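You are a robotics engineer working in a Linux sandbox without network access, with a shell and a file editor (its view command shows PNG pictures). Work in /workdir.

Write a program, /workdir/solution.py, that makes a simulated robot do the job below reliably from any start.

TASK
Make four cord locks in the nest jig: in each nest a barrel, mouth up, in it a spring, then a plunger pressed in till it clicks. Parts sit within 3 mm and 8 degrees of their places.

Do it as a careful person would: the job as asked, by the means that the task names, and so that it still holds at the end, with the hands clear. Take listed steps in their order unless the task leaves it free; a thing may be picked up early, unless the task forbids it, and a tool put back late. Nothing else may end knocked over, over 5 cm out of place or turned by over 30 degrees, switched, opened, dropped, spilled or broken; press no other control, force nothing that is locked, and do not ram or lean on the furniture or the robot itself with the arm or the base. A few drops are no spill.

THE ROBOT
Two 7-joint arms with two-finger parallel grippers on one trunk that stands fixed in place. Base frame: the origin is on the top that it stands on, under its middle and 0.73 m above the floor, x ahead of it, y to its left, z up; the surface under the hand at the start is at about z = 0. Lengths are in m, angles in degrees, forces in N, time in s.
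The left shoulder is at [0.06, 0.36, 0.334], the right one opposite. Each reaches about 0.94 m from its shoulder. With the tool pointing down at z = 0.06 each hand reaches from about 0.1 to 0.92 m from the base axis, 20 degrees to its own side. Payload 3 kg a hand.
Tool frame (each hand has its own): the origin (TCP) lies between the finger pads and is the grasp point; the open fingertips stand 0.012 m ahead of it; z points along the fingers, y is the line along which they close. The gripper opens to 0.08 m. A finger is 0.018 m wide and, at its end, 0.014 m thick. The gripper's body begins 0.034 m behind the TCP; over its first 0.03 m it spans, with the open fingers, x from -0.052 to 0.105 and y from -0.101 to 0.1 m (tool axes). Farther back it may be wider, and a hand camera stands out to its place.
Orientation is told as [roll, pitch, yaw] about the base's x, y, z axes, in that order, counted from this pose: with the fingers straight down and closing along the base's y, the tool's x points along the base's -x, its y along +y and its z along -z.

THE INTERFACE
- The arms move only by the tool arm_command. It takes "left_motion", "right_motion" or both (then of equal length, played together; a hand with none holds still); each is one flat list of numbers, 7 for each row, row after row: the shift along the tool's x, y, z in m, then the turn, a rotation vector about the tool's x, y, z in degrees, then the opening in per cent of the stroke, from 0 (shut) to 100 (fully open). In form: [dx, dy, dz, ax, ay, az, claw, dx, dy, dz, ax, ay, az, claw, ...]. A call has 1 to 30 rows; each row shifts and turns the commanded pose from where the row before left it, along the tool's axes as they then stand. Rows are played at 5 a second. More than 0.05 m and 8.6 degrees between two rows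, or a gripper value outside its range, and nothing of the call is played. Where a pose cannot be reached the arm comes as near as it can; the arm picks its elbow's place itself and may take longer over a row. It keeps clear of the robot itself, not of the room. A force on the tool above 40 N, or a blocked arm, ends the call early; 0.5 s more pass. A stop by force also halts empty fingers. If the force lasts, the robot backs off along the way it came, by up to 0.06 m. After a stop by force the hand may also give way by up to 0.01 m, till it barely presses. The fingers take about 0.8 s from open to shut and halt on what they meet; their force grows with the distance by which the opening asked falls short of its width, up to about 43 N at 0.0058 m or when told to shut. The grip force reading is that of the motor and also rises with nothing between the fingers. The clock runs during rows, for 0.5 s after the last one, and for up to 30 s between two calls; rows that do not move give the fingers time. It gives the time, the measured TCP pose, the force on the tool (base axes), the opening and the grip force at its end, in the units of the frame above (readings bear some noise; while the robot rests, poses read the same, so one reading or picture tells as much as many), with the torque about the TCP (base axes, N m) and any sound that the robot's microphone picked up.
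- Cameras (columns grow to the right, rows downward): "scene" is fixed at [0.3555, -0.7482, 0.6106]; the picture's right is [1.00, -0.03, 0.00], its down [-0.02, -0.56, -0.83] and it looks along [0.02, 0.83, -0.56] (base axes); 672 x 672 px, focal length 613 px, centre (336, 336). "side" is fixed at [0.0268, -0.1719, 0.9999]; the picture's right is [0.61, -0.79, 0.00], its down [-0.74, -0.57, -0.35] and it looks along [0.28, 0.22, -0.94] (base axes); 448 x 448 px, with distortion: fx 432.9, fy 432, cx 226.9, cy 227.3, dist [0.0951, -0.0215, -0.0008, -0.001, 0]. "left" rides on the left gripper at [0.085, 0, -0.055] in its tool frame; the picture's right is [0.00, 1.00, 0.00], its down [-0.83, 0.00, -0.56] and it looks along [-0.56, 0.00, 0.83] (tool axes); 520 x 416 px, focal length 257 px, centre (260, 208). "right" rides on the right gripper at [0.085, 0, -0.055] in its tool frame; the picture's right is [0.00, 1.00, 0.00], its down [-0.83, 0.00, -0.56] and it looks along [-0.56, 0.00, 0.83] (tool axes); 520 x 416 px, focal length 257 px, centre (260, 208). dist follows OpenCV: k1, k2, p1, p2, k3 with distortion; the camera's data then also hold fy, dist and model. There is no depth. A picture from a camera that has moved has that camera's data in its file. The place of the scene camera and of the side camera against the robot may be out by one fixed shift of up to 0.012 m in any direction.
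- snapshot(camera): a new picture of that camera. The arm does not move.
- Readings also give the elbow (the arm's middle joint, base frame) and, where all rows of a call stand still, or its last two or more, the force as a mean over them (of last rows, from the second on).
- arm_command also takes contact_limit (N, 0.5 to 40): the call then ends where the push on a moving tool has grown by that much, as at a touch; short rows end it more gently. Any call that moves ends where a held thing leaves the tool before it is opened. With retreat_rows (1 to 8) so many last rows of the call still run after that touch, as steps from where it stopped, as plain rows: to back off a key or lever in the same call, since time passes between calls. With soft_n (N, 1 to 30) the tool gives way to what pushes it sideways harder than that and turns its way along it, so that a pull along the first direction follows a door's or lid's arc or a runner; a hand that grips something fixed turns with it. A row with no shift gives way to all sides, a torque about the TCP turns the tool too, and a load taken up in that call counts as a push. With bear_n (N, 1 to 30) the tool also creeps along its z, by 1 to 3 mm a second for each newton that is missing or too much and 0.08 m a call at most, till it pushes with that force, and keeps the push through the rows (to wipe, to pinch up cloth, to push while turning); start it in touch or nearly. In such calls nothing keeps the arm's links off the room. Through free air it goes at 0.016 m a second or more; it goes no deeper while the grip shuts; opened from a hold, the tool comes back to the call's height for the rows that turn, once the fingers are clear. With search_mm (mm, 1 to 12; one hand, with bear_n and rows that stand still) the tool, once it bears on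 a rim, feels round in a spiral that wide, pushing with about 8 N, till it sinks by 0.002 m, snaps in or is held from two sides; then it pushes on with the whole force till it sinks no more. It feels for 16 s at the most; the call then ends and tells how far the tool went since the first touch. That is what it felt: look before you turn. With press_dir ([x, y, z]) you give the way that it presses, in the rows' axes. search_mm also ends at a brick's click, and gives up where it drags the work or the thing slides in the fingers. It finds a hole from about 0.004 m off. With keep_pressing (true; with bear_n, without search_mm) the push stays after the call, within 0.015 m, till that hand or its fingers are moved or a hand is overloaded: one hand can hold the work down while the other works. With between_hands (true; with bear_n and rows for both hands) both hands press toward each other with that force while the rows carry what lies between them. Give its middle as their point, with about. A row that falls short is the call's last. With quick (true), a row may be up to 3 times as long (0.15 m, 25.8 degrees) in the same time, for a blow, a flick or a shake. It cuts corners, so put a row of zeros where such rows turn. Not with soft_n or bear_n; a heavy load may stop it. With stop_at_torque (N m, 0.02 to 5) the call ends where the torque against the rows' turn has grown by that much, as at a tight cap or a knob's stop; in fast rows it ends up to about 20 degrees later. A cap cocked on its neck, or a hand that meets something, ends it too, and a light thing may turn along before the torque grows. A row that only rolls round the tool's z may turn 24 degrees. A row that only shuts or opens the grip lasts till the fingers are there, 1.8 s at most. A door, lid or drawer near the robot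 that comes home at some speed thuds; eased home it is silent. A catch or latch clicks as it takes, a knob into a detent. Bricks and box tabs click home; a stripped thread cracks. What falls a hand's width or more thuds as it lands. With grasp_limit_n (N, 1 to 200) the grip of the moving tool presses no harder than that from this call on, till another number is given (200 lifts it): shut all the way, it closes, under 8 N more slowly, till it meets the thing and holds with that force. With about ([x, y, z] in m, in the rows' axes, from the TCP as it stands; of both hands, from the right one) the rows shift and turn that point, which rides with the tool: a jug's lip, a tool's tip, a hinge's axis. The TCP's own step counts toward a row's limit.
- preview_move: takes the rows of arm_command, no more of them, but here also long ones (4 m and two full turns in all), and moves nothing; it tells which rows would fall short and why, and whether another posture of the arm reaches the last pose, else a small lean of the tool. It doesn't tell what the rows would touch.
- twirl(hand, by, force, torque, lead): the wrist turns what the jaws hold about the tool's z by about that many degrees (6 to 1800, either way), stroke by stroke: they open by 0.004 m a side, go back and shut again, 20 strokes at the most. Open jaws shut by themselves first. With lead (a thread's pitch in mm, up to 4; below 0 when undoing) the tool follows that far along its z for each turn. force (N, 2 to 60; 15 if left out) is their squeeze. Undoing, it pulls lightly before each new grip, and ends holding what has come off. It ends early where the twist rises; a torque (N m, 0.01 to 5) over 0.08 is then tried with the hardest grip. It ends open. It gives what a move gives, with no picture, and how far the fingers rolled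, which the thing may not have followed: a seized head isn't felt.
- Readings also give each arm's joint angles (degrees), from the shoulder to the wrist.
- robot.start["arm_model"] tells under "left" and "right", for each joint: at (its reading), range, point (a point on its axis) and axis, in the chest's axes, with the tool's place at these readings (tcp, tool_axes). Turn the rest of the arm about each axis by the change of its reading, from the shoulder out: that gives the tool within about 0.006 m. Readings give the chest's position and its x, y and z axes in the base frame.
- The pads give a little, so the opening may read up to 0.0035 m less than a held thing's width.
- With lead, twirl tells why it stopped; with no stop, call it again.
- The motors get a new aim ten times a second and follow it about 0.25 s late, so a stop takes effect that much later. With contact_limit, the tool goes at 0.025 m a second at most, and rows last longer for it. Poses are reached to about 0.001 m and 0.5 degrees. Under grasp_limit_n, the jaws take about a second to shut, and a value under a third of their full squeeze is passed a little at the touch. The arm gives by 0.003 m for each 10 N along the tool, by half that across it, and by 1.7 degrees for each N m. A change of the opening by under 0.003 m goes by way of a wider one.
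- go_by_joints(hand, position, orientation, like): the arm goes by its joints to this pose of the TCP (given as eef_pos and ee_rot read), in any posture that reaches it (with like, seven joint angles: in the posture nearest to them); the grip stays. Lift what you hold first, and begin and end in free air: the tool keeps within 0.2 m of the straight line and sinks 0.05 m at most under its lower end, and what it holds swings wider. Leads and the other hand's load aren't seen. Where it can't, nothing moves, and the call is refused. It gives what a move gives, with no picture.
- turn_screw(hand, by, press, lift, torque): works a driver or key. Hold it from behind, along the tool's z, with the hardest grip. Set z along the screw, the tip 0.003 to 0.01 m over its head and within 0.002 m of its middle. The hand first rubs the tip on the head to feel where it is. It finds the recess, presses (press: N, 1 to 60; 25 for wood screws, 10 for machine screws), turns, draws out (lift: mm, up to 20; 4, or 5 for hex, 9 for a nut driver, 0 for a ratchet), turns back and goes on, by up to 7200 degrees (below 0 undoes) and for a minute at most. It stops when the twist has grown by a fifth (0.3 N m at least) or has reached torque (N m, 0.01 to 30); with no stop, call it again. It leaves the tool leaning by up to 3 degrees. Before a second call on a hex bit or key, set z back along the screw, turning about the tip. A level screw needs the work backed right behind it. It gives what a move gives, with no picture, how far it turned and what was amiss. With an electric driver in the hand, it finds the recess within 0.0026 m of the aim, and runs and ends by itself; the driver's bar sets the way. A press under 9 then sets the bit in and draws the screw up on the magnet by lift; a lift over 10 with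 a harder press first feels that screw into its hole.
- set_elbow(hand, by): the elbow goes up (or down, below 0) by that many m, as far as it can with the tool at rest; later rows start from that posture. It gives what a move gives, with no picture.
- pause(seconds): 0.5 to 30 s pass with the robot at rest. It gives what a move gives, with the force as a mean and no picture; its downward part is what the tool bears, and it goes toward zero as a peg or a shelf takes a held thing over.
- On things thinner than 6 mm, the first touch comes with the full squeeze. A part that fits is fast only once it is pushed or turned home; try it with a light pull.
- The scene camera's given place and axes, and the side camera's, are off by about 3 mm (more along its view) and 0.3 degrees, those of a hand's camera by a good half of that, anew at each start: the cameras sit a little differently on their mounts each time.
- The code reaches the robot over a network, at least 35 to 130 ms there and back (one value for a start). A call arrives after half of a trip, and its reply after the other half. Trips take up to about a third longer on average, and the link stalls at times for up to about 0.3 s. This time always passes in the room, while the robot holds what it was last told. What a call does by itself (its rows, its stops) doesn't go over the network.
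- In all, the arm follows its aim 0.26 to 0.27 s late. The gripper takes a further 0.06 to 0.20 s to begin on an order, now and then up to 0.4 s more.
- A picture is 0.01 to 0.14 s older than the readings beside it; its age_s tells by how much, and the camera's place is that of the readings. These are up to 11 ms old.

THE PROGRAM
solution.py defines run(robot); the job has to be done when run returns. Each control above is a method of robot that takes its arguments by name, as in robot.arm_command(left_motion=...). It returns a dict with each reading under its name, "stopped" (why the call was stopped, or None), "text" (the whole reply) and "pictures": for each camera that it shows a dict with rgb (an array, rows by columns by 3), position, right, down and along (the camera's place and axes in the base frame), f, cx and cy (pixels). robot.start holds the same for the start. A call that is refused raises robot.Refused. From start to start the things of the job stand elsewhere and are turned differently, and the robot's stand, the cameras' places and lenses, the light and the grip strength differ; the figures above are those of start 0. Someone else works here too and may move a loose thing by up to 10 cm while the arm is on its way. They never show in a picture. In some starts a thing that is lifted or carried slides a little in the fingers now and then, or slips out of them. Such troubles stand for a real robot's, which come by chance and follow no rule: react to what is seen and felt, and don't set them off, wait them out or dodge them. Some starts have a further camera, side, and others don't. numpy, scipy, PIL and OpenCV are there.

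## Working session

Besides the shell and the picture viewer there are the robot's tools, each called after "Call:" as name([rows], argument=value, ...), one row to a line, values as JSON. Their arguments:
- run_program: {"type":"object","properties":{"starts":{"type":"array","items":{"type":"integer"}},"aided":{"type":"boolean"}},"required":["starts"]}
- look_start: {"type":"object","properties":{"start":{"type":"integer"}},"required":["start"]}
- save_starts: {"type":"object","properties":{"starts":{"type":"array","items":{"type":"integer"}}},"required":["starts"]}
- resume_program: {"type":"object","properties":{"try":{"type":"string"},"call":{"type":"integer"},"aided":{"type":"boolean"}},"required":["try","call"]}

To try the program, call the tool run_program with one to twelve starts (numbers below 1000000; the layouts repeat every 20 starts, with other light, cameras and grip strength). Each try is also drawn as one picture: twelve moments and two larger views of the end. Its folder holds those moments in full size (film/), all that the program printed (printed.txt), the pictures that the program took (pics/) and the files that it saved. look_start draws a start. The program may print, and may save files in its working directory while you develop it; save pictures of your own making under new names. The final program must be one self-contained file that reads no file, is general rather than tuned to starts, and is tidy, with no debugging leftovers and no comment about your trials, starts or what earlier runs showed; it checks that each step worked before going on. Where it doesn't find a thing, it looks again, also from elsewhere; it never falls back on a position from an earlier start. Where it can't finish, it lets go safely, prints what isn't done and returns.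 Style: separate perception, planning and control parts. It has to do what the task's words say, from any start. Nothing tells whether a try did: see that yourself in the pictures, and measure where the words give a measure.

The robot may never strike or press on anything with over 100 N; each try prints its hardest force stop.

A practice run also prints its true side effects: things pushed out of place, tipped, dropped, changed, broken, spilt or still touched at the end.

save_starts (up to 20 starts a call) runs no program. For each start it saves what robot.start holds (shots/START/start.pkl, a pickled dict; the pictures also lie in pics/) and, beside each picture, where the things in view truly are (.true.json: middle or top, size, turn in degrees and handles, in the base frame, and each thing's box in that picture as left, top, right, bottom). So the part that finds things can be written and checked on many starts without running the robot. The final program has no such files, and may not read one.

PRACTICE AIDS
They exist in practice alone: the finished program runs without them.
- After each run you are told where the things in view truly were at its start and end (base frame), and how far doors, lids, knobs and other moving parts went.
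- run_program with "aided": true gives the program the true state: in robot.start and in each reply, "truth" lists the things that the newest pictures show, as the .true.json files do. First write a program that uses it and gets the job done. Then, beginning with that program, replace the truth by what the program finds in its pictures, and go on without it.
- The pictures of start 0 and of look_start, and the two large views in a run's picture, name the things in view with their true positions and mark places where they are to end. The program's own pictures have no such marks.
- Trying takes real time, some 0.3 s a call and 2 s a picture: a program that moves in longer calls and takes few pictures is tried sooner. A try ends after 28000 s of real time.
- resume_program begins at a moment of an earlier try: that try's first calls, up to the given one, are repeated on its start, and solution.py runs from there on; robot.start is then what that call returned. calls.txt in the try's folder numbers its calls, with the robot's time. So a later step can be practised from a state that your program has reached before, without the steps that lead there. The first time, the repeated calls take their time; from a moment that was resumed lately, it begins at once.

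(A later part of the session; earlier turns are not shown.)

```bash
cd /workdir && cat src/20_kin.py src/21_space.py src/22_plan.py src/23_grasp.py
```

```text
# ======================================================================================
# Planning
# ======================================================================================

# Balls that cover an arm when all its joints read zero: the joint that carries the ball,
# the joint from whose point it is measured, its offset and its radius.
LINK_BALLS = [
    (0, 0, (0, 0, -0.17), 0.06), (0, 0, (0, -0.01, -0.11), 0.06), (0, 0, (0, -0.045, -0.05), 0.06),
    (0, 0, (0, -0.075, 0), 0.06), (1, 1, (0, 0, 0), 0.06), (1, 1, (0, 0.075, 0), 0.06),
    (1, 1, (0, 0.045, 0.055), 0.06), (1, 1, (0, 0.01, 0.115), 0.06), (1, 1, (0, 0, 0.17), 0.06),
    (2, 2, (0, 0, -0.09), 0.06), (2, 2, (0.035, 0.03, -0.045), 0.06), (2, 3, (0, 0.058, 0), 0.058),
    (3, 3, (0, 0, 0), 0.055), (3, 3, (0, -0.058, 0), 0.058), (3, 3, (-0.045, -0.03, 0.04), 0.06),
    (3, 4, (0, 0, -0.29), 0.06), (4, 4, (0, 0, -0.225), 0.06), (4, 4, (0, 0.035, -0.18), 0.055),
    (4, 4, (0, 0.072, -0.13), 0.042), (4, 4, (0, 0.085, -0.085), 0.04),
    (4, 4, (0, 0.085, -0.04), 0.043), (4, 4, (0, 0.078, 0), 0.055), (4, 4, (0, 0.035, 0), 0.055),
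    (5, 5, (0, 0, 0), 0.052), (5, 5, (-0.045, 0, 0), 0.052), (5, 6, (0, 0, -0.145), 0.055),
    (5, 6, (0, 0, -0.107), 0.048), (5, 6, (0, 0, -0.075), 0.047), (6, 6, (0, 0, -0.045), 0.047)]
BALL_RADII = np.array([ball[3] for ball in LINK_BALLS])
FIRST_UPPER_ARM_BALL = 7
FIRST_ELBOW_BALL = 11


def cross_matrix(v):
    return np.array([[0, -v[2], v[1]], [v[2], 0, -v[0]], [-v[1], v[0], 0]])


class Kinematics:
    """Forward and inverse kinematics of one arm, for many postures at once."""

    def __init__(self, model, chest):
        self.low, self.high = np.radians(model["range"]).T
        self.points = chest.outward(model["point"])
        self.axes = unit(np.array(model["axis"])) @ chest.R.T
        self.tool = Pose(chest.outward(model["tcp"]), chest.R @ np.array(model["tool_axes"]).T)
        points, axes, p, R = self.chain(-np.radians([model["at"]]))
        self.points, self.axes, self.tool = points[0], axes[0], Pose(p[0], R[0])

    def link_frames(self, q):
        R, t = np.tile(np.eye(3), (len(q), 1, 1)), np.zeros((len(q), 3))
        turns, shifts = [], []
        for point, axis, angle in zip(self.points, self.axes, q.T[:, :, None, None]):
            K = cross_matrix(axis)
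            turn = np.eye(3) + np.sin(angle) * K + (1 - np.cos(angle)) * (K @ K)
            t = t + np.einsum("nij,nj->ni", R, point - turn @ point)
            R = R @ turn
            turns.append(R)
            shifts.append(t)
        return np.stack(turns, 1), np.stack(shifts, 1)

    def chain(self, q):
        """The joints' points and axes, and the tool's position and axes."""
        R, t = self.link_frames(q)
        points = np.einsum("nkij,kj->nki", R, self.points) + t
        axes = np.einsum("nkij,kj->nki", R, self.axes)
        return points, axes, R[:, -1] @ self.tool.p + t[:, -1], R[:, -1] @ self.tool.R

    def balls(self, q):
        R, t = self.link_frames(q)
        links = [ball[0] for ball in LINK_BALLS]
        centres = np.array([self.points[joint] + offset for _, joint, offset, _ in LINK_BALLS])
        return np.einsum("nkij,kj->nki", R[:, links], centres) + t[:, links]

    def strain(self, q):
        """Cost of a posture, and its gradient: low with the elbow up and no joint near its end."""
        zone = np.radians(25)
        near_end = (np.maximum(q - self.high + zone, 0) - np.maximum(self.low + zone - q, 0)) / zone
        weights = np.array([0.0, 0.0, 0.5, 0.0, 0.05, 0.0, 0.0])
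        cost = (2 * near_end ** 2 + weights * q ** 2).sum(-1)
        return cost, 4 * near_end / zone + 2 * weights * q

    def solve(self, poses, seeds, relax=True):
        """Postures that reach the poses, and whether each does.

        With relax, the spare joint is used to ease the posture; without, it stays near its seed.
        """
        aim_p, aim_R = np.array([a.p for a in poses]), np.array([a.R for a in poses])
        q = np.array(np.broadcast_to(seeds, (len(poses), 7)))
        spare = np.radians(4)
        rounds = 50 if relax else 10
        for left in range(rounds, -1, -1):
            points, axes, p, R = self.chain(q)
            twist = Rotation.from_matrix(aim_R @ R.transpose(0, 2, 1)).as_rotvec()
            error = np.hstack([aim_p - p, 0.25 * twist])
            if not left:
                return q, np.linalg.norm(error, axis=1) < 0.001
            Jt = np.concatenate([np.cross(axes, p[:, None] - points), 0.25 * axes], 2)
            J = Jt.transpose(0, 2, 1)
            ease = np.clip(-0.1 * self.strain(q)[1], -0.1, 0.1) * (relax and left > 6)
            rest = error[..., None] - J @ ease[..., None]
            step = ease + (Jt @ np.linalg.solve(J @ Jt + 1e-4 * np.eye(6), rest))[..., 0]
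            step /= np.maximum(1, np.abs(step).max(1, keepdims=True) / 0.35)
            q = np.clip(q + step, self.low + spare, self.high - spare)

    def natural(self, poses):
        """Elbow-up postures that reach the poses, and whether each does."""
        seeds = np.tile(np.radians([0.0, 10, 0, 120, 0, 50, 0]), (len(poses), 1))
        sense = self.axes[0, 2]
        for seed, pose in zip(seeds, poses):
            wrist = pose.outward([0, 0, -0.2]) - self.points[0]
            bearing = np.arctan2(wrist[1], wrist[0])
            yaw = np.arctan2(-pose.R[0, 1], pose.R[1, 1])
            middle = (self.low[6] + self.high[6]) / 2
            seed[0] = sense * bearing
            seed[6] = (sense * (bearing - yaw) - middle + np.pi) % (2 * np.pi) - np.pi + middle
        return self.solve(poses, seeds)


# ---- Free space -----------------------------------------------------------------------

def skin(corners, step):
    """Points on the faces of a block with eight corners."""
    block = corners.reshape(2, 2, 2, 3)
    for axis in range(3):
        first, last = np.moveaxis(block, axis, 0)
        count = int(np.linalg.norm(last - first, axis=-1).max() / step) + 2
        block = np.linspace(first, last, count, axis=axis)
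    outer = np.ones(block.shape[:3], bool)
    outer[1:-1, 1:-1, 1:-1] = False
    return block[outer]


def finger_points(opening):
    return np.vstack([skin(hull, 0.005 if hull[:, 2].max() > 0 else 0.01)
                      for hull in finger_hulls(opening)])


HAND_CAMERA_SLANT = 34
HAND_CAMERA = Pose(np.array([0.085, 0.0, -0.055]),
                   Rotation.from_euler("y", -HAND_CAMERA_SLANT, degrees=True).as_matrix())
# The gripper's body, its flange, the block on its side, the last link with its two lugs,
# and the camera with its stalk.
HAND_POINTS = np.vstack([skin(corners, 0.016) for corners in (
    box_corners((-0.02, 0.02), (-0.102, 0.102), (-0.1, -0.034)),
    box_corners((-0.032, 0.032), (-0.04, 0.04), (-0.103, -0.075)),
    box_corners((-0.052, -0.037), (-0.016, 0.016), (-0.08, -0.045)),
    box_corners((-0.044, 0.044), (-0.035, 0.035), (-0.13, -0.103)),
    box_corners((-0.028, 0.028), (-0.09, 0.09), (-0.145, -0.103)),
    box_corners((0.035, 0.08), (-0.004, 0.004), (-0.095, -0.07)),
    HAND_CAMERA.outward(box_corners((-0.012, 0.012), (-0.012, 0.012), (-0.024, 0))))])
LOAD_POINTS = skin(box_corners((-0.012, 0.012), (-0.012, 0.012), (0.012, 0.024)), 0.013)


@dataclass(frozen=True, eq=False)
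class Block:
    """A box grown sideways by a radius; a cylinder if the box has no width."""
    frame: Pose
    half_size: tuple
    radius: float

    @staticmethod
    def around(part):
        return Block(part.frame, (0, 0, part.shape.height / 2), part.shape.radius)

    def gaps(self, points):
        x, y, z = np.moveaxis(np.maximum(np.abs(self.frame.inward(points)) - self.half_size, 0), -1, 0)
        return np.hypot(np.maximum(np.hypot(x, y) - self.radius, 0), z)


# The robot's trunk: its foot, its neck, the bracket that juts out, and the pole.
TRUNK = [Block(Pose(np.array(centre), np.eye(3)), half_size, radius) for centre, half_size, radius in (
    ((0, 0, 0), (0, 0, 0.045), 0.052), ((0, 0, 0), (0, 0, 0.105), 0.04),
    ((-0.016, 0, 0.1125), (0.094, 0.025, 0.01), 0.0), ((-0.045, 0, 0.5), (0.05, 0, 0.4), 0.02))]


class Space:
    """Distances from the things that stay put: clutter, fixtures, the back wall and the trunk."""
    LEVELS = np.float32([TRAY_FLOOR, NEST_FLOOR, FLAT_TOP, JIG_TOP, *np.arange(0.025, TALLEST, 0.01)])

    def __init__(self, ground, clutter, trim=0.0):
        """The clutter's outline errs outward; in tight places, trim takes that much off it."""
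        trimmed = cv2.erode(clutter, disc(trim / CELL))
        heights = np.maximum(ground.heights, np.where(footprint(0.075 * RING), 0, trimmed))
        self.reaches = np.dstack([distance_to(heights > below + 1e-4) * CELL
                                  for below in (0, *self.LEVELS[:-1])])
        open_rows = np.flatnonzero((clutter < TALLEST / 2).mean(1) > 0.1)
        self.wall = BENCH_X[0] + CELL * open_rows.max()

    def gaps(self, points):
        sideways = np.maximum(self.reaches[cells_of(points)] - np.float32(CELL / 2), 0)
        above = np.maximum(np.float32(points[..., 2:]) - self.LEVELS, 0)
        clutter = np.sqrt((sideways ** 2 + above ** 2).min(-1))
        return np.min([clutter, self.wall - points[..., 0], *(b.gaps(points) for b in TRUNK)], 0)


def ball_gaps(points, centres, radii):
    """The distance from each set of points to the nearest of its set of balls."""
    squares = ((points ** 2).sum(-1)[..., None] + (centres ** 2).sum(-1)[..., None, :]
               - 2 * points @ np.swapaxes(centres, -1, -2))
    return (np.sqrt(np.maximum(squares, 0)) - radii).min(-1)


# ---- Postures and routes --------------------------------------------------------------

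HOVER = 0.092
# Where a slide toward a pose may begin: the height, and how far back along a leaning tool.
HOVERS = ((HOVER, 0.0), (HOVER, 0.07), (HOVER, 0.14), (0.17, 0.0), (0.32, 0.0))
FINGER_GAP, HAND_GAP, ARM_GAP, SWING_GAP = 0.001, 0.004, 0.008, 0.012
JOINT_WEIGHTS = np.array([1.0, 1.0, 0.7, 0.7, 0.4, 0.4, 0.25])


@dataclass(frozen=True, eq=False)
class Stance:
    """A pose of the tool, with the posture in which the arm takes it."""
    pose: Pose
    posture: np.ndarray


@dataclass(frozen=True, eq=False)
class Reach:
    """A pose of the tool, the stance in free air from which it is reached, and what it costs."""
    pose: Pose
    hover: Stance
    cost: float


def joint_travel(a, b):
    return np.linalg.norm((a - b) * JOINT_WEIGHTS, axis=-1)


def own_side_stance(kinematics, x, y, z, yaw, lean):
    """A stance high over the bench; y counts toward the arm's own side."""
    pose = Pose.leaning([x, y * np.sign(kinematics.points[0, 1]), z], yaw, lean)
    return Stance(pose, kinematics.natural([pose])[0][0])


def park_stance(kinematics):
    return own_side_stance(kinematics, 0.42, 0.52, 0.36, 0, 0)


def survey_stances(kinematics):
    """A round of stances from which an arm's camera sees its half of the bench from all sides."""
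    return [own_side_stance(kinematics, *place) for place in (
        (0.54, 0.44, 0.34, 180, 10), (0.54, 0.26, 0.34, 180, 10), (0.54, 0.08, 0.34, 180, 10),
        (0.46, 0.08, 0.32, 0, 20), (0.28, 0.02, 0.23, 0, 30), (0.26, 0.17, 0.23, 0, 30),
        (0.46, 0.26, 0.32, 0, 20), (0.34, 0.36, 0.30, 0, 25), (0.46, 0.44, 0.32, 0, 20))]


class Navigator:
    """Finds postures and routes for one arm while the other is parked."""

    def __init__(self, kinematics, parked, space, parts):
        self.kinematics, self.space, self.parts = kinematics, space, parts
        park = park_stance(parked)
        self.parked_balls = np.vstack([parked.balls(park.posture[None])[0],
                                       park.pose.outward([0, 0, -0.07])])
        self.parked_radii = np.r_[BALL_RADII, 0.115] + 0.015

    def margins(self, points, gap, scale, skip):
        """How far beyond a gap each set of points stays from everything, and a cost of nearness."""
        gaps, low = self.space.gaps(points), points[..., 2] < 0.08
        gaps[~low] = np.minimum(gaps[~low], ball_gaps(points[~low], self.parked_balls, self.parked_radii))
        parts = [Block.around(part).gaps(points[low]) for part in self.parts if part is not skip]
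        gaps[low] = np.min([gaps[low], *parts], 0)
        nearness = np.log1p(np.exp((gap - gaps) / scale).sum(1))
        return (np.minimum(gaps, points[..., 2]) - gap).min(1), 0.3 * nearness

    def hand_margins(self, p, R, tips, skip=None):
        tips, hand = (points @ R.transpose(0, 2, 1) + p[:, None] for points in (tips, HAND_POINTS))
        least, cost = zip(self.margins(tips, FINGER_GAP, 0.004, skip),
                          self.margins(hand, HAND_GAP, 0.008, skip))
        return np.minimum(*least), sum(cost)

    def arm_margins(self, p, R, postures):
        balls, hand = self.kinematics.balls(postures), HAND_POINTS[::5] @ R.transpose(0, 2, 1) + p[:, None]
        own = ball_gaps(hand, balls[:, :FIRST_ELBOW_BALL], BALL_RADII[:FIRST_ELBOW_BALL]).min(1)
        least, cost = self.margins(balls[:, FIRST_UPPER_ARM_BALL:],
                                   BALL_RADII[FIRST_UPPER_ARM_BALL:] + ARM_GAP, 0.012, None)
        return np.minimum(least, own - 2 * ARM_GAP), cost

    def reaches(self, poses, opening, skip=None):
        """Those of the poses that the tool can slide to, each from its nearest hover in free air."""
        tips = finger_points(opening)
        p, R = np.reshape([a.p for a in poses], (-1, 3)), np.reshape([a.R for a in poses], (-1, 3, 3))
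        least, cost = self.hand_margins(p, R, tips, skip)
        p, R, cost = p[least >= 0], R[least >= 0], cost[least >= 0]
        if not len(p):
            return []
        poses = list(map(Pose, p, R))
        down, wanting = self.kinematics.natural(poses)
        least, nearness = self.arm_margins(p, R, down)
        wanting &= least >= 0
        cost += nearness + self.kinematics.strain(down)[0]
        found = []
        for height, back in HOVERS:
            if not wanting.any():
                break
            ways = np.maximum(height - p[:, 2:], 0) * UP - back * R[:, :, 2] * [1, 1, 0]
            hovers = list(map(Pose, p + ways, R))
            up, good = self.kinematics.solve(hovers, down, relax=False)
            good &= wanting
            for share in np.linspace(1, 0, int(height / 0.025), endpoint=False):
                at = (p + share * ways)[good], R[good]
                least = np.minimum(self.hand_margins(*at, tips, skip)[0],
                                   self.arm_margins(*at, (down + share * (up - down))[good])[0])
                good[good] = least >= (0.006 if share == 1 else 0)
            found += [Reach(poses[i], Stance(hovers[i], up[i]), cost[i] + 3 * (height - HOVER + back))
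                      for i in np.flatnonzero(good)]
            wanting &= ~good
        return found

    def swing_margins(self, postures, opening):
        _, _, p, R = self.kinematics.chain(postures)
        tips = np.vstack([finger_points(opening)[::3], LOAD_POINTS])
        return np.minimum(self.hand_margins(p, R, tips)[0], self.arm_margins(p, R, postures)[0])

    def can_swing(self, start, end, opening):
        """Whether the straight line between two postures keeps clear of everything."""
        count = int(joint_travel(start.posture, end.posture) / 0.04) + 3
        postures = np.linspace(start.posture, end.posture, count)
        p = self.kinematics.chain(postures)[2]
        if (np.linalg.norm(p - np.linspace(p[0], p[-1], count), axis=1).max() > 0.17
                or p[:, 2].min() < min(p[0, 2], p[-1, 2]) - 0.035):
            return False
        least = self.swing_margins(postures, opening)
        needed = [least[k] - 0.003 + 0.03 * joint_travel(postures, postures[k]) for k in (0, -1)]
        return bool((least >= np.minimum(np.min(needed, 0), SWING_GAP)).all())

    def route(self, start, end, opening):
        """The stances of the shortest clear way, its end included; None if there is none."""
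        if self.can_swing(start, end, opening):
            return [end]
        halfway = (start.posture + end.posture) / 2
        _, _, p, R = self.kinematics.chain(halfway[None])
        poses, seeds = zip(*((Pose(np.r_[s.pose.p[:2], max(z, s.pose.p[2])], s.pose.R), s.posture)
                             for s in (start, Stance(Pose(p[0], R[0]), halfway), end)
                             for z in (0.13, 0.22, 0.35)))
        postures, good = self.kinematics.solve(poses, np.array(seeds))
        good &= self.swing_margins(postures, opening) > 0.006
        stops = [Stance(poses[i], postures[i]) for i in np.flatnonzero(good)]
        stops.append(own_side_stance(self.kinematics, 0.33, 0.05, 0.35, 0, 0))
        clear = cache(lambda a, b: self.can_swing(a, b, opening))
        ways = [(start, *via, end) for count in (1, 2, 3) for via in itertools.permutations(stops, count)]
        ways.sort(key=lambda way: sum(0.1 + joint_travel(a.posture, b.posture)
                                      for a, b in zip(way, way[1:])))
        return next((way[1:] for way in ways if all(map(clear, way, way[1:]))), None)

    def viewpoints(self, spot, posture, count, slant, taken=()):
        """Reaches from which the camera sees a spot from different sides, at about that slant."""
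        options = []
        for distance, lean in sorted(itertools.product((0.155, 0.21, 0.3), (20, 0, -20)),
                                     key=lambda option: view_cost(*option, slant)):
            aimed_at = HAND_CAMERA.outward(distance * UP)
            poses = [Pose.leaning(spot, yaw, lean) for yaw in range(0, 360, 20)]
            poses = [pose.shifted(-pose.R @ aimed_at) for pose in poses]
            poses = [pose for pose in poses if self.sees(pose.outward(HAND_CAMERA.p), spot)]
            options += [replace(reach, cost=reach.cost + view_cost(distance, lean, slant))
                        for reach in self.reaches(poses, 0.04)]
            chosen = spread_out(options, spot, posture, count, taken)
            if len(chosen) == count:
                break
        return chosen

    def sees(self, eye, spot):
        return self.space.gaps(np.linspace(eye, spot + 0.02 * unit(eye - spot), 30)).min() > 0.004


def view_cost(distance, lean, slant):
    return 15 * (distance - 0.155) + abs(HAND_CAMERA_SLANT - lean - slant) / 30


def spread_out(options, spot, posture, count, taken):
    """The cheapest viewpoints, count at most, whose bearings differ from each other's and the taken."""
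    def bearing(eye):
        return unit((eye - spot)[:2])

    chosen, eyes = [], list(taken)
    while len(chosen) < count:
        options = [reach for reach in options if all(
            angle_between(bearing(reach.pose.outward(HAND_CAMERA.p)), bearing(eye)) > 55 for eye in eyes)]
        if not options:
            break
        chosen.append(min(options, key=lambda r: r.cost + 0.3 * joint_travel(r.hover.posture, posture)))
        posture = chosen[-1].hover.posture
        eyes.append(chosen[-1].pose.outward(HAND_CAMERA.p))
    return chosen


# ---- Grips, and where to put things ---------------------------------------------------

BARREL_TOP = NEST_FLOOR + BARREL.height
ASSEMBLY = (BARREL, SPRING, PLUNGER)
SEATS = {BARREL: NEST_FLOOR, SPRING: 0.0105, PLUNGER: 0.024}
GRIP_HEIGHTS = {BARREL: 0.011, SPRING: 0.0105, PLUNGER: 0.014}
PAD_DEPTH = 0.0035
JAW_PLAY = 0.008
LEANS = (0, 15, -15, 28, -24, 38, -29, 44, 49, -33, 54)
FINE_LEANS = (*LEANS, 3, -3, 6, -6, 10, -10, 21, -20, 34, -27)
PAD_PLACES = (0.0, 0.003, -0.003, 0.0055, -0.0055, 0.007, -0.007)


@dataclass(frozen=True, eq=False)
class Goal:
    """A point to put a part on, a level that the fingers must stay over, and the longest fall."""
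    spot: np.ndarray
    rim: float
    fall: float


def nest_goal(nest, shape):
    rim, fall = {BARREL: (JIG_TOP, 0.006), SPRING: (BARREL_TOP, 0.018),
                 PLUNGER: (BARREL_TOP, 0.0)}[shape]
    return Goal(np.r_[nest[:2], SEATS[shape]], rim, fall)


def bench_goals(space, parts, near):
    """A few free places on the bench, with much room round them."""
    taken = np.any([footprint(part.points) for part in parts] + [footprint(0.12 * RING)], 0)
    room = np.minimum(space.reaches[..., 0], distance_to(taken) * CELL)
    grid = bench_grid(0.0).astype(float)
    worth = (np.minimum(room, 0.11) + 0.3 * np.minimum(space.reaches[..., 8], 0.15)
             - 0.06 * np.linalg.norm(grid - near, axis=2))
    worth[(room < 0.035) | (np.abs(grid[..., 0] - 0.34) > 0.2) | (np.abs(grid[..., 1]) > 0.42)] = -1
    goals = []
    while len(goals) < 3 and worth.max() > -1:
        spot = grid[np.unravel_index(worth.argmax(), worth.shape)]
        goals.append(Goal(spot, 0.0, 0.004))
        worth[np.linalg.norm(grid - spot, axis=2) < 0.15] = -1
    return goals


@dataclass(frozen=True)
class Grip:
    """The point of a part's axis that the pads take, its place across them, and the tool's angles."""
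    height: float
    width: float
    pad_x: float
    lean: float
    yaws: tuple

    def poses(self, part):
        poses = [Pose.leaning(part.at(self.height), yaw, self.lean) for yaw in self.yaws]
        return [pose.shifted(-pose.R @ [self.pad_x, 0, FINGER_TIP - PAD_DEPTH]) for pose in poses]


@dataclass(frozen=True, eq=False)
class Transfer:
    """A plan to take a part and put it down; held is the part in the tool's frame."""
    grip: Grip
    pick: Reach
    put: Reach
    held: Part
    goal: Goal
    cost: float


def grip_options(part, tilts, fine):
    """Grips that let a part be put down at one of the tilts: (cost, grip, lean at putting down)."""
    heading = np.degrees(np.arctan2(part.axis[1], part.axis[0]))
    across = GRIP_HEIGHTS[part.shape] - 0.001 * (part.tilt > 135), 2 * part.shape.radius
    if abs(part.axis[2]) > 0.999:
        yaws = tuple(range(0, 360, 5 if fine else 15))
        ways = [(*across, sense, yaws) for sense in ((1, -1) if part.tilt else (1,))]
    else:
        ways = [(*across, sense, (heading + 90 - 90 * sense,)) for sense in (1, -1)]
    if abs(part.tilt - 90) < 15 and tilts == [part.tilt]:
        ways.append((part.shape.height / 2, part.shape.height, 0, (heading + 90, heading - 90)))
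    options = []
    for (height, width, sense, yaws), tilt, lean, pad_x in itertools.product(
            ways, tilts, FINE_LEANS if fine else LEANS, PAD_PLACES):
        put_lean = lean - sense * (part.tilt - tilt)
        cost = (abs(lean) / 50 + abs(put_lean) / 50 + (pad_x / 0.005) ** 2
                + abs(tilt - tilts[0]) / 6 + (sense == 0))
        if min(LEANS) <= put_lean <= max(LEANS):
            options.append((cost, Grip(height, width, pad_x, lean, yaws), put_lean))
    return sorted(options, key=lambda option: option[0])


def put_poses(held, lean, goal, opening):
    """The tool's poses at which a held part can be let go onto a goal, and how far it then falls."""
    level = Pose.leaning(np.zeros(3), 0, lean)
    lowest, tips = (level.outward(x)[:, 2].min() for x in (held.points, finger_points(opening)))
    fall = max(goal.rim + 1.1 * FINGER_GAP - tips - (goal.spot[2] - lowest), 0)
    poses = [Pose.leaning(goal.spot + (fall - lowest) * UP, yaw, lean) for yaw in range(0, 360, 15)]
    return [pose.shifted(-pose.R @ held.centre * [1, 1, 0]) for pose in poses], fall


def plan_transfer(navigator, posture, part, goals, tilts, fine=False):
    """The cheapest way for an arm to bring a part to one of the goals; None if it has none."""
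    @cache
    def picks(grip):
        opening = grip.width + JAW_PLAY
        poses = grip.poses(part)
        if poses[0].outward(finger_points(opening))[:, 2].min() < FINGER_GAP:
            return []
        return navigator.reaches(poses, opening, skip=part)

    def cheapest(cost, grip, lean, goal):
        held = part.seen_from(picks(grip)[0].pose)
        poses, fall = put_poses(held, lean, goal, grip.width + JAW_PLAY)
        puts = navigator.reaches(poses, grip.width + JAW_PLAY, part) if fall <= goal.fall else []
        cost += fall / (goal.fall + 0.001)
        return min((Transfer(grip, pick, put, held, goal, cost + pick.cost + put.cost
                             + 0.1 * joint_travel(posture, pick.hover.posture)
                             + 0.3 * joint_travel(pick.hover.posture, put.hover.posture))
                    for pick in picks(grip) for put in puts), key=lambda plan: plan.cost, default=None)

    plans = (cheapest(*option, goal) for option in grip_options(part, tilts, fine)
             if picks(option[1]) for goal in goals)
    return min(itertools.islice(filter(None, plans), 12 if fine else 5),
               key=lambda plan: plan.cost, default=None)
```

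```bash
cd /workdir && cat src/30_arm.py src/31_job.py dev/spy.py dev/data.py dev/mk.py dev/show.py
```

```text
# ======================================================================================
# Control
# ======================================================================================

class Setback(Exception):
    """A step did not work out; the job goes on from a fresh look."""


class Arm:
    """One arm with its gripper and camera: sends the commands and keeps the readings."""

    def __init__(self, robot, side):
        self.robot, self.side = robot, side
        chest = Pose(np.array(robot.start["chest position"]), np.array(robot.start["chest axes"]).T)
        self.kinematics = Kinematics(robot.start["arm_model"][side], chest)
        self.camera = Camera()
        self.sounds = ""
        self._read(robot.start)
        self.aim = self.pose
        self.opening = min(self.width, STROKE)

    @property
    def pose(self):
        return self.reading.shifted(self.camera.error[0])

    def _read(self, reply):
        side = self.side
        self.reading = Pose.from_reading(reply[f"{side}_eef_pos"], reply[f"{side}_ee_rot"])
        self.posture = np.radians(reply[f"{side}_joint angles"])
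        self.width = reply[f"{side}_gripper_width"]
        self.force = np.array(reply[f"{side}_wrist_force"])
        self.sounds += "".join(x for x in reply["text"].splitlines() if x.startswith("heard"))

    def _play(self, rows, **options):
        claw = 100 * self.opening / STROKE
        motion = [float(x) for row in rows for x in (*row, claw)]
        try:
            reply = self.robot.arm_command(**{f"{self.side}_motion": motion}, **options)
        except self.robot.Refused as refusal:
            raise Setback(f"a move was refused: {refusal}") from None
        self._read(reply)
        return reply

    def swing(self, stance):
        """Goes to a stance by the joints."""
        pose, posture = stance.pose, stance.posture
        try:
            reply = self.robot.go_by_joints(
                hand=self.side, position=(pose.p - self.camera.error[0]).tolist(),
                orientation=pose.roll_pitch_yaw().tolist(), like=np.degrees(posture).tolist())
        except self.robot.Refused as refusal:
            raise Setback(f"a move was refused: {refusal}") from None
        self._read(reply)
        self.aim = self.pose if reply["stopped"] else pose
        if reply["stopped"]:
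            raise Setback(reply["stopped"])

    def slide(self, pose, step=0.02, touch=None):
        """Goes to a pose in a straight line; tells whether a touch of that force ended the move."""
        start, shift = self.aim, pose.p - self.aim.p
        turn = Rotation.from_matrix(start.R.T @ pose.R).as_rotvec()
        count = max(np.linalg.norm(shift) / step, np.degrees(np.linalg.norm(turn)) / 8)
        count = int(np.clip(np.ceil(count), 1, 30))
        axes = [start.R @ Rotation.from_rotvec(turn * i / count).as_matrix() for i in range(count)]
        rows = [[*(shift @ R / count), *np.degrees(turn / count)] for R in axes]
        reply = self._play(rows, **({"contact_limit": touch} if touch else {}))
        if touch and "as much as was asked" in (reply["stopped"] or ""):
            done = (self.pose.p - start.p) @ shift / max(shift @ shift, 1e-12)
            self.aim = Pose(start.p + np.clip(done, 0, 1) * shift, pose.R)
            return True
        if reply["stopped"] or "out of reach" in reply["text"]:
            self.aim = self.pose
            raise Setback(reply["stopped"] or "a pose was out of reach")
        self.aim = pose
        return False

    def settle(self, pose, tolerance):
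        """Nudges the tool until it reads the given position."""
        for _ in range(6):
            miss = pose.p - self.pose.p
            if np.linalg.norm(miss) < tolerance:
                break
            self.slide(self.aim.shifted(0.75 * miss))

    def grip(self, opening, squeeze=None):
        self.opening = opening
        self._play([np.zeros(6)], **({"grasp_limit_n": squeeze} if squeeze else {}))

    def look(self, low_things=()):
        picture = self.robot.snapshot(camera=self.side)["pictures"][self.side]
        return View(picture, self.camera, self.reading, self.width, low_things)


SQUEEZES = {BARREL: 20, SPRING: 6, PLUNGER: 30}


class Job:
    def __init__(self, robot):
        self.arms = [Arm(robot, side) for side in ("right", "left")]
        self.active = None
        self.scene = None
        self.spaces = {}

    def navigator(self, arm, trim=0.0):
        if trim not in self.spaces:
            self.spaces[trim] = Space(self.scene.ground, self.scene.clutter, trim)
        other, = (other for other in self.arms if other is not arm)
        return Navigator(arm.kinematics, other.kinematics, self.spaces[trim], self.scene.parts())

    def travel(self, arm, stance):
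        if self.active is not arm:
            self.park()
        self.active = arm
        here = Stance(arm.pose, arm.posture)
        for trim in (0.0, 0.004, 0.008):
            if route := self.navigator(arm, trim).route(here, stance, arm.width):
                for stop in route:
                    arm.swing(stop)
                return
        raise Setback("no clear way")

    def park(self):
        if self.active:
            self.travel(self.active, park_stance(self.active.kinematics))
            self.active = None

    def look(self, arm):
        return arm.look(self.scene.ground.hulls)

    def look_at(self, spot, count, slant, arms=None, taken=()):
        def rating(option):
            arm, reaches = option
            return sum(reach.cost - 10 for reach in reaches) + 1.5 * (arm is not self.active)

        eyes = [view.eye.p for view in taken]
        arm, reaches = min(((arm, self.navigator(arm).viewpoints(spot, arm.posture, count, slant, eyes))
                            for arm in arms or self.arms), key=rating)
        views = []
        for reach in reaches:
            self.travel(arm, reach.hover)
            views.append(self.look(arm))
        return views

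    def survey(self):
        views = []
        for arm in self.arms:
            for stance in survey_stances(arm.kinematics):
                arm.swing(stance)
                views.append(arm.look())
            arm.swing(park_stance(arm.kinematics))
            learn_bench_colour(arm.camera, views)
        jig = find_jig(views)
        ground = Ground(jig, find_flats(views))
        views = [replace(view, low_things=ground.hulls) for view in views]
        locks = self.scene.locks if self.scene else [[], [], [], []]
        self.scene, self.spaces = Scene(ground, carve_heights(views, []), [], locks), {}
        close = [view for arm in self.arms[::-1]
                 for view in self.look_at(jig.nests().mean(0), 4, 14, [arm])]
        jig, misfit = calibrate(close, jig)
        print('JIG', [[float(x) for x in (jig.x, jig.y, jig.yaw, misfit)], [[a.camera.error.tolist(), [float(x) for x in a.camera.bench_hue], float(a.camera.bench_grey)] for a in self.arms], {k: v.tolist() for k, v in ground.flats.items()}])
        ground = Ground(jig, find_flats(views))
        views = [replace(view, low_things=ground.hulls) for view in views + close]
        loose = find_parts(views, ground, sum(locks, []))
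        self.scene, self.spaces = Scene(ground, carve_heights(views, loose + sum(locks, [])), loose, locks), {}
        for p in loose: print('found', p.shape.name, p.centre, round(p.tilt), round(p.quality, 2))

    def update(self, old, new):
        self.scene.loose = [part for part in self.scene.loose if part is not old] + [new] * bool(new)

    def plan(self, part, goal):
        bench = bench_goals(self.navigator(self.arms[0]).space, self.scene.parts(but=part), part.centre)
        if goal and part.tilt == 0:
            aim = [goal], [0]
        else:
            aim = bench, [0, 5, 9, 13] if part.tilt < 110 else [96, 103, 110]
        for trim in (0.0, 0.004, 0.008):
            for goals, tilts in (aim, (bench, [part.tilt])):
                plans = [(plan.cost + 0.6 * (arm is not self.active), arm, plan) for arm in self.arms
                         if (plan := plan_transfer(self.navigator(arm, trim), arm.posture, part,
                                                   goals, tilts, trim > 0))]
                if plans:
                    return min(plans, key=lambda option: option[0])[1:]
        raise Setback("no grasp")

    def handle(self, guess, nest):
        views = self.look_at(guess.centre, 2, 34)
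        part = identify(views, guess, self.scene)
        if part.tilt:
            views += self.look_at(part.centre, 2, 54, taken=views)
            part = identify(views, guess, self.scene)
        if not part.convincing:
            raise Setback("part not there")
        self.update(guess, part)
        goal = None if nest is None else nest_goal(self.scene.ground.jig.nests()[nest], part.shape)
        arm, plan = self.plan(part, goal)
        print('plan', arm.side, part.shape.name, part.centre, part.axis, plan.grip.lean, plan.grip.pad_x, plan.put.pose.roll_pitch_yaw(), plan.goal.spot, round(plan.cost, 1))
        opening = plan.grip.width + JAW_PLAY
        arm.grip(opening)
        self.travel(arm, plan.pick.hover)
        view = self.look(arm)
        seen = relocate([view], part, self.scene)
        print('hover', (seen.centre - part.centre) * 1000, round(seen.quality, 2))
        if not seen.convincing or apart(seen.centre, part.centre) > 0.004:
            raise Setback("part moved")
        seen = relocate([v for v in views if v.camera is arm.camera] + [view], part, self.scene)
        pick = plan.pick.pose.shifted((seen.centre - part.centre) * [1, 1, 0])
        way = unit(plan.pick.hover.pose.p - plan.pick.pose.p)
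        if arm.slide(pick.shifted(0.001 * way), 0.01, touch=5):
            raise Setback("touch on the way")
        arm.settle(pick, 0.001)
        arm.grip(0.0, SQUEEZES[part.shape])
        held = seen.seen_from(arm.pose)
        held = replace(held, centre=held.centre * [1, 0, 1])
        print('HELD', part.shape.name, held.centre.round(5).tolist(), held.axis.round(4).tolist())
        self.look(arm)
        if not -0.004 < arm.width - plan.grip.width < 0.0015:
            raise Setback("bad width")
        self.update(part, None)
        arm.slide(plan.pick.hover.pose, 0.012)
        self.look(arm)
        self.travel(arm, plan.put.hover)
        self.look(arm)
        put = plan.put.pose.shifted(plan.put.pose.R @ (plan.held.centre - held.centre) * [1, 1, 0])
        rise = max(plan.goal.rim + 0.003 - put.outward(held.points)[:, 2].min(), 0.003)
        arm.slide(put.shifted((rise + 0.001) * UP), 0.012)
        arm.settle(put.shifted(rise * UP), 0.0008)
        self.look(arm)
        arm.sounds = ""
        touched = arm.slide(arm.aim.shifted(-rise * UP), touch=3)
        print('put', touched, (arm.pose.p - put.p) * 1000, arm.sounds)
        if plan.goal is goal and part.shape is PLUNGER:
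            touched = arm.slide(arm.aim.shifted(-0.005 * UP), 0.002, touch=8)
            print('press', touched, (arm.pose.p - put.p) * 1000, arm.sounds, arm.force)
        print('RELEASE')
        arm.grip(opening)
        arm.slide(plan.put.hover.pose, 0.015)
        self.look(arm)
        if plan.goal is goal:
            self.scene.locks[nest].append(Part.standing(part.shape, goal.spot))
            print('LOCKS', [len(l) for l in self.scene.locks])
        else:
            self.update(None, plan.held.carried_by(plan.put.pose))

    def work(self):
        nests = self.scene.ground.jig.nests()
        for _ in range(30):
            strays = [p for p in self.scene.loose if min(apart(p.centre, n) for n in nests) < 0.025]
            if strays:
                self.handle(strays[0], None)
                continue
            nest = int(np.argmin([len(lock) for lock in self.scene.locks]))
            if len(self.scene.locks[nest]) == 3:
                return
            shape = ASSEMBLY[len(self.scene.locks[nest])]
            parts = [p for p in self.scene.loose if p.shape is shape]
            if not parts:
                raise Setback("none found")
            self.handle(min(parts, key=lambda p: apart(p.centre, nests[nest]) + 0.3 * (p.tilt > 0)), nest)

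    def run(self):
        for arm in self.arms:
            arm.slide(arm.aim.shifted(max(0, 0.33 - arm.aim.p[2]) * UP))
            arm.slide(park_stance(arm.kinematics).pose, step=0.045)
        for _ in range(5):
            try:
                self.survey()
                self.work()
                self.look_at(self.scene.ground.jig.nests().mean(0), 4, 14)
                break
            except Setback as setback:
                print('SETBACK', setback)
                arm = self.active
                self.look(arm)
                arm.grip(min(arm.width + 0.008, STROKE))
                arm.slide(arm.aim.shifted(max(0, HOVER - arm.aim.p[2]) * UP))
                self.park()
        self.park()


def run(robot):
    Job(robot).run()


# ---- development wrapper ----
import pickle as _pk, time as _tm
_out = open('out.txt', 'w')
def print(*a):
    _out.write(' '.join(map(str, a)) + '\n'); _out.flush()
class _Spy:
    def __init__(s, robot):
        s._r = robot; s.Refused = robot.Refused; s.start = robot.start; s.n = 0; s.last = robot.start
        s.f = open('shots.pkl', 'wb'); s.truth = robot.start.get('truth'); s.k = 0
        _pk.dump({k: v for k, v in robot.start.items() if k != 'pictures'}, open('start.pkl', 'wb'))
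    def __getattr__(s, name):
        def call(**k):
            try:
                r = getattr(s._r, name)(**k)
            except s.Refused as e:
                print('   .', name, 'REFUSED', str(e)[:200], {a: np.round(b, 3).tolist() for a, b in k.items() if a in ('position', 'orientation', 'like')}); raise
            s.n += 1
            if name == 'snapshot':
                c = k['camera']; s.truth = r.get('truth')
                p = dict(r['pictures'][c]); p['rgb'] = cv2.imencode('.png', p['rgb'])[1]
                _pk.dump(dict(n=s.n, side=c, pic=p, truth=r.get('truth'), last={a: b for a, b in s.last.items() if a.startswith(('left_', 'right_'))}), s.f); s.f.flush()
                print('   .', s.n, 'shot', s.k, c); s.k += 1
            elif 'time' in r:
                s.last = r
                h = k.get('hand') or ('left' if 'left_motion' in k else 'right')
                m = np.reshape(k.get(h + '_motion', [0] * 7), (-1, 7))
                extra = [l[:150] for l in r['text'].split('\n') if not l.startswith(('time', 'left_', 'right_', 'chest', 'head', 'left joints', 'right joints'))]
                what = 'J %s' % np.round(np.array(r[h + '_joint angles']) - k['like']).astype(int) if name == 'go_by_joints' else '%d x %s' % (len(m), (m[:, :3].sum(0) * 1000).round(1))
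                print('   .', s.n, 't%.0f' % r['time'], h[0], what, {a: b for a, b in k.items() if a in ('contact_limit', 'grasp_limit_n', 'bear_n', 'search_mm')} or '', '->', np.round(np.array(r[h + '_eef_pos']) * 1000, 1).tolist(), r[h + '_ee_rot'], 'F', r[h + '_wrist_force'], 'w', round(r[h + '_gripper_width'] * 1000, 1), extra or '')
            return r
        return call
_run = run
def run(robot):
    np.set_printoptions(suppress=True, precision=4, linewidth=200)
    t = _tm.time(); c = _tm.process_time()
    try:
        _run(_Spy(robot))
    except Exception:
        import traceback; print(traceback.format_exc()); raise
    print('real', round(_tm.time() - t), 'cpu', round(_tm.process_time() - c))
import pickle,glob,sys,time,json
sys.path.insert(0,'/workdir/dev'); from mont import mont
exec(''.join(open(f).read() for f in sorted(glob.glob('/workdir/src/*.py'))))
np.set_printoptions(suppress=True,precision=4,linewidth=200)
def shots(run):
    out=[]
    with open(f'/workdir/runs/{run}/shots.pkl','rb') as f:
        while True:
            try: s=pickle.load(f)
            except EOFError: break
            s['pic']['rgb']=cv2.imdecode(s['pic']['rgb'],1); h=s['side']
            s['tool']=Pose.from_reading(s['last'][h+'_eef_pos'],s['last'][h+'_ee_rot']); s['width']=s['last'][h+'_gripper_width']
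            out.append(s)
    return out
SURV=['006_start2']+['007_start%d'%s for s in (5,12,13,14,17,18,19)]
def truthJ(run): return np.array([float(x) for x in [l for l in open(f'/workdir/runs/{run}/out.txt') if l.startswith('J ')][0][3:-2].split()])
def things(S):
    T={}
    for s in S:
        for t in s['truth'] or []:
            n=t['name'].replace(' coils','')
            T.setdefault((n,*t['centre'][:2]),t)
    return T
def survey(run):
    S=shots(run); cams={h:Camera() for h in ('left','right')}
    V=[View(s['pic'],cams[s['side']],s['tool'],s['width']) for s in S]
    sv=V[2:8]+V[17:23]; learn_bench_colour(sv)
    J=truthJ(run); jig,m=calibrate([V[o+i] for i in (1,2,3,6) for o in (8,23)],Jig(J[0],J[1],0))
    V=[View(s['pic'],cams[s['side']],s['tool'],s['width']) for s in S]
    return S,V,jig
def crop(im,v,c,half=0.025,size=150):
    p=v.project(np.array(c,float)); k=2*half/size/(v.eye.inward(c)[2]/v.focal)
    M=np.float32([[k,0,p[0]-k*size/2],[0,k,p[1]-k*size/2]])
    return cv2.warpAffine(im,M,(size,size),flags=cv2.INTER_CUBIC|cv2.WARP_INVERSE_MAP)
def gam(rgb,g=.6): return (255*(rgb[...,::-1]/255.)**g).astype(np.uint8)
def heat(a,lo,hi): return cv2.cvtColor(np.clip((np.nan_to_num(a)-lo)/(hi-lo)*255,0,255).astype(np.uint8),cv2.COLOR_GRAY2BGR)
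def true_parts(T):
    out=[]
    for t in T:
        n=t['name']; c=np.array(t['centre'],float)
        if 'ball barrel' in n: out.append((BARREL,c,t))
        elif 'big plunger' in n: out.append((PLUNGER,c,t))
        elif n=='short steel spring': out.append((SPRING,c+[0,0,.0036],t))
        elif n=='short steel spring coils': out.append((SPRING,c-[0,0,.0035],t))
        elif 'black thumb nut' in n: out.append((THUMB_NUT,c,t))
    res=[]
    for o in out:
        if not any(o[0] is r[0] and np.linalg.norm(o[1]-r[1])<.009 for r in res): res.append(o)
    return res
def overlay(v,c,parts,half=.022,size=250,im=None,cols=((0,255,0),(0,0,255),(255,0,0),(0,255,255))):
    p=v.project(np.array(c,float)); k=2*half/size/(v.eye.inward(c)[2]/v.focal)
    out=gam(crop(v.picture["rgb"],v,c,half,size)).copy() if im is None else im
    for j,part in enumerate(parts):
        for h in part.hulls:
            q=((v.project(h)-p)/k+size/2)*16
            cv2.polylines(out,[cv2.convexHull(q.round().astype(np.int32))],True,cols[j%len(cols)],1,cv2.LINE_AA,4)
    return out
SURV2=['008_start%d'%s for s in (100,102,104,105,109,111,113,114,117,118)]
def survey2(run):
    S=shots(run); cams={h:Camera() for h in ('left','right')}
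    V=[View(s['pic'],cams[s['side']],s['tool'],s['width']) for s in S]
    for c in cams.values(): learn_bench_colour(c,V[:18])
    J=truthJ(run); jig,m=calibrate(V[18:26],Jig(J[0],J[1],0))
    G=Ground(jig,find_flats(V[:18]))
    V=[View(s['pic'],cams[s['side']],s['tool'],s['width'],G.hulls) for s in S]
    return S,V,G
SH={s.name:s for s in (BARREL,SPRING,PLUNGER,THUMB_NUT)}
def world(run):
    d=pickle.load(open(f'/workdir/v/w_{run}.pkl','rb')); G=Ground(Jig(*d['jig']),d['flats'])
    F=[Part(SH[n],c,a) for n,c,a in d['F']]
    st=pickle.load(open(f'/workdir/runs/{run}/start.pkl','rb'))
    chest=Pose(np.array(st['chest position']),np.array(st['chest axes']).T)
    K={h:Kinematics(st['arm_model'][h],chest) for h in ('left','right')}
    return G,F,Space(G,d['H']),K
from data import *
for run in SURV2[int(sys.argv[1])::2]:
    S,V,G=survey2(run); F=find_parts(V,G,[]); H=carve_heights(V,F)
    pickle.dump(dict(jig=(G.jig.x,G.jig.y,G.jig.yaw),flats=G.flats,H=H,F=[(f.shape.name,f.centre,f.axis) for f in F]),open(f'/workdir/v/w_{run}.pkl','wb'))
from data import *
run=sys.argv[1]; idx=[int(x) for x in sys.argv[2].split(',')]; cols=int(sys.argv[3]) if len(sys.argv)>3 else 3; sc=float(sys.argv[4]) if len(sys.argv)>4 else 1
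S=shots(run); ims=[]
for i in idx:
    im=cv2.resize(S[i]['pic']['rgb'][...,::-1].copy(),None,fx=sc,fy=sc,interpolation=cv2.INTER_CUBIC)
    cv2.putText(im,f"{i} n{S[i]['n']} {S[i]['side']}",(3,14),0,.5,(0,255,255)); ims.append(im)
mont(ims,cols,'/workdir/v/a.png')
```

```bash
cd /workdir && for r in runs/012_*; do echo == $r; grep -h "REFUSED" $r/out.txt | cut -c1-330 | uniq | head -4; done; grep -c REFUSED runs/012_*/out.txt; grep -B3 -m1 REFUSED runs/012_start100/out.txt
```

```text
== runs/012_start100
   . go_by_joints REFUSED it found no way there; nothing moved {'position': [0.219, -0.232, 0.092], 'orientation': [-0.0, 20.0, -20.0], 'like': [69.783, 36.329, 1.717, 101.686, 17.511, 56.065, 39.665]}
   . go_by_joints REFUSED it found no way there; nothing moved {'position': [0.198, -0.223, 0.092], 'orientation': [0.0, -15.0, -165.0], 'like': [71.161, 29.82, 3.254, 115.367, 22.457, 37.278, -109.242]}
   . go_by_joints REFUSED it found no way there; nothing moved {'position': [0.199, -0.223, 0.092], 'orientation': [0.0, -15.0, -165.0], 'like': [71.141, 29.839, 3.252, 115.331, 22.445, 37.299, -109.252]}
   . go_by_joints REFUSED it found no way there; nothing moved {'position': [0.198, -0.223, 0.092], 'orientation': [0.0, -15.0, -165.0], 'like': [71.162, 29.842, 3.253, 115.328, 22.447, 37.294, -109.232]}
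== runs/012_start102
   . go_by_joints REFUSED it found no way there; nothing moved {'position': [0.221, -0.234, 0.17], 'orientation': [0.0, 0.0, -140.0], 'like': [74.835, 23.056, -0.0, 112.326, -0.0, 44.625, -65.177]}
   . go_by_joints REFUSED it found no way there; nothing moved {'position': [0.221, -0.233, 0.17], 'orientation': [0.0, 0.0, -140.0], 'like': [74.844, 22.899, -0.0, 112.578, -0.0, 44.53, -65.168]}
   . go_by_joints REFUSED it found no way there; nothing moved {'position': [0.221, -0.233, 0.17], 'orientation': [0.0, 0.0, -140.0], 'like': [74.852, 22.877, -0.0, 112.614, -0.0, 44.516, -65.159]}
   . go_by_joints REFUSED it found no way there; nothing moved {'position': [0.221, -0.233, 0.17], 'orientation': [0.0, 0.0, -140.0], 'like': [74.855, 22.895, -0.0, 112.585, -0.0, 44.527, -65.156]}
== runs/012_start103
   . go_by_joints REFUSED it found no way there; nothing moved {'position': [0.234, -0.294, 0.092], 'orientation': [-0.0, 20.0, 20.0], 'like': [68.708, 40.732, 3.343, 96.319, 25.416, 45.479, 72.843]}
   . go_by_joints REFUSED it found no way there; nothing moved {'position': [0.233, -0.294, 0.13], 'orientation': [-0.0, 20.0, 20.0], 'like': [69.618, 36.643, 2.057, 97.077, 25.344, 48.743, 73.959]}
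   . go_by_joints REFUSED it found no way there; nothing moved {'position': [0.234, -0.294, 0.13], 'orientation': [-0.0, 20.0, 20.0], 'like': [69.605, 36.712, 2.057, 96.958, 25.321, 48.793, 73.978]}
   . go_by_joints REFUSED it found no way there; nothing moved {'position': [0.234, -0.294, 0.13], 'orientation': [-0.0, 20.0, 20.0], 'like': [69.589, 36.681, 2.056, 97.009, 25.328, 48.779, 73.951]}
== runs/012_start105
   . go_by_joints REFUSED it found no way there; nothing moved {'position': [0.195, -0.212, 0.092], 'orientation': [0.0, -15.0, 180.0], 'like': [71.538, 29.529, 2.563, 114.93, 20.004, 41.592, -121.906]}
   . go_by_joints REFUSED it found no way there; nothing moved {'position': [0.195, -0.212, 0.092], 'orientation': [0.0, -15.0, 180.0], 'like': [71.58, 29.556, 2.565, 114.884, 20.003, 41.599, -121.859]}
   . go_by_joints REFUSED it found no way there; nothing moved {'position': [0.196, -0.212, 0.092], 'orientation': [0.0, -15.0, 180.0], 'like': [71.517, 29.566, 2.562, 114.864, 19.987, 41.624, -121.909]}
   . go_by_joints REFUSED it found no way there; nothing moved {'position': [0.195, -0.212, 0.092], 'orientation': [0.0, -15.0, 180.0], 'like': [71.543, 29.577, 2.563, 114.846, 19.988, 41.624, -121.882]}
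== runs/012_start106
== runs/012_start107
   . go_by_joints REFUSED it found no way there; nothing moved {'position': [0.151, -0.237, 0.092], 'orientation': [0.0, -20.0, -140.0], 'like': [74.769, 28.573, 5.624, 120.132, 35.689, 25.678, -92.176]}
   . go_by_joints REFUSED it found no way there; nothing moved {'position': [0.15, -0.238, 0.092], 'orientation': [0.0, -20.0, -140.0], 'like': [74.798, 28.625, 5.625, 120.046, 35.639, 25.694, -92.097]}
   . go_by_joints REFUSED it found no way there; nothing moved {'position': [0.15, -0.238, 0.092], 'orientation': [0.0, -20.0, -140.0], 'like': [74.822, 28.619, 5.627, 120.058, 35.646, 25.679, -92.081]}
   . go_by_joints REFUSED it found no way there; nothing moved {'position': [0.15, -0.237, 0.092], 'orientation': [0.0, -20.0, -140.0], 'like': [74.794, 28.581, 5.626, 120.12, 35.682, 25.671, -92.144]}
== runs/012_start108
== runs/012_start111
   . go_by_joints REFUSED it found no way there; nothing moved {'position': [0.18, -0.24, 0.092], 'orientation': [0.0, 20.0, 0.0], 'like': [72.323, 33.329, 2.665, 108.267, 24.824, 46.698, 56.154]}
   . go_by_joints REFUSED it found no way there; nothing moved {'position': [0.216, -0.222, 0.092], 'orientation': [-0.0, 20.0, -40.0], 'like': [71.376, 36.845, 1.054, 99.993, 11.37, 60.733, 25.205]}
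   . go_by_joints REFUSED it found no way there; nothing moved {'position': [0.18, -0.24, 0.092], 'orientation': [0.0, 20.0, 0.0], 'like': [72.323, 33.329, 2.665, 108.267, 24.824, 46.698, 56.154]}
   . go_by_joints REFUSED it found no way there; nothing moved {'position': [0.18, -0.24, 0.092], 'orientation': [0.0, 20.0, 0.0], 'like': [72.329, 33.361, 2.664, 108.21, 24.814, 46.719, 56.173]}
== runs/012_start117
== runs/012_start118
   . go_by_joints REFUSED it found no way there; nothing moved {'position': [0.225, -0.281, 0.092], 'orientation': [0.0, 20.0, 40.0], 'like': [69.489, 36.273, 4.31, 106.024, 29.705, 33.412, 88.409]}
   . go_by_joints REFUSED it found no way there; nothing moved {'position': [0.228, -0.304, 0.092], 'orientation': [-0.0, 20.0, -20.0], 'like': [70.718, 48.263, 1.792, 80.262, 15.828, 64.93, 43.594]}
   . go_by_joints REFUSED it found no way there; nothing moved {'position': [0.225, -0.282, 0.092], 'orientation': [0.0, 20.0, 40.0], 'like': [69.452, 36.309, 4.305, 105.956, 29.683, 33.455, 88.396]}
   . go_by_joints REFUSED it found no way there; nothing moved {'position': [0.229, -0.304, 0.092], 'orientation': [-0.0, 20.0, -20.0], 'like': [70.662, 48.232, 1.79, 80.315, 15.818, 64.922, 43.54]}
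runs/012_start100/out.txt:4
runs/012_start102/out.txt:5
runs/012_start103/out.txt:5
runs/012_start105/out.txt:5
runs/012_start106/out.txt:0
runs/012_start107/out.txt:4
runs/012_start108/out.txt:0
runs/012_start111/out.txt:4
runs/012_start117/out.txt:0
runs/012_start118/out.txt:5
LOCKS [3, 3, 2, 2]
   . 375 t526 l J [-1  0  1  0 -1  0  1]  -> [215.4, -208.8, 92.1] [0.2, 20.0, 40.2] F [0.1, -0.6, -0.2] w 25.4 
   . 376 shot 137 left
   . go_by_joints REFUSED it found no way there; nothing moved {'position': [0.219, -0.232, 0.092], 'orientation': [-0.0, 20.0, -20.0], 'like': [69.783, 36.329, 1.717, 101.686, 17.511, 56.065, 39.665]}
```

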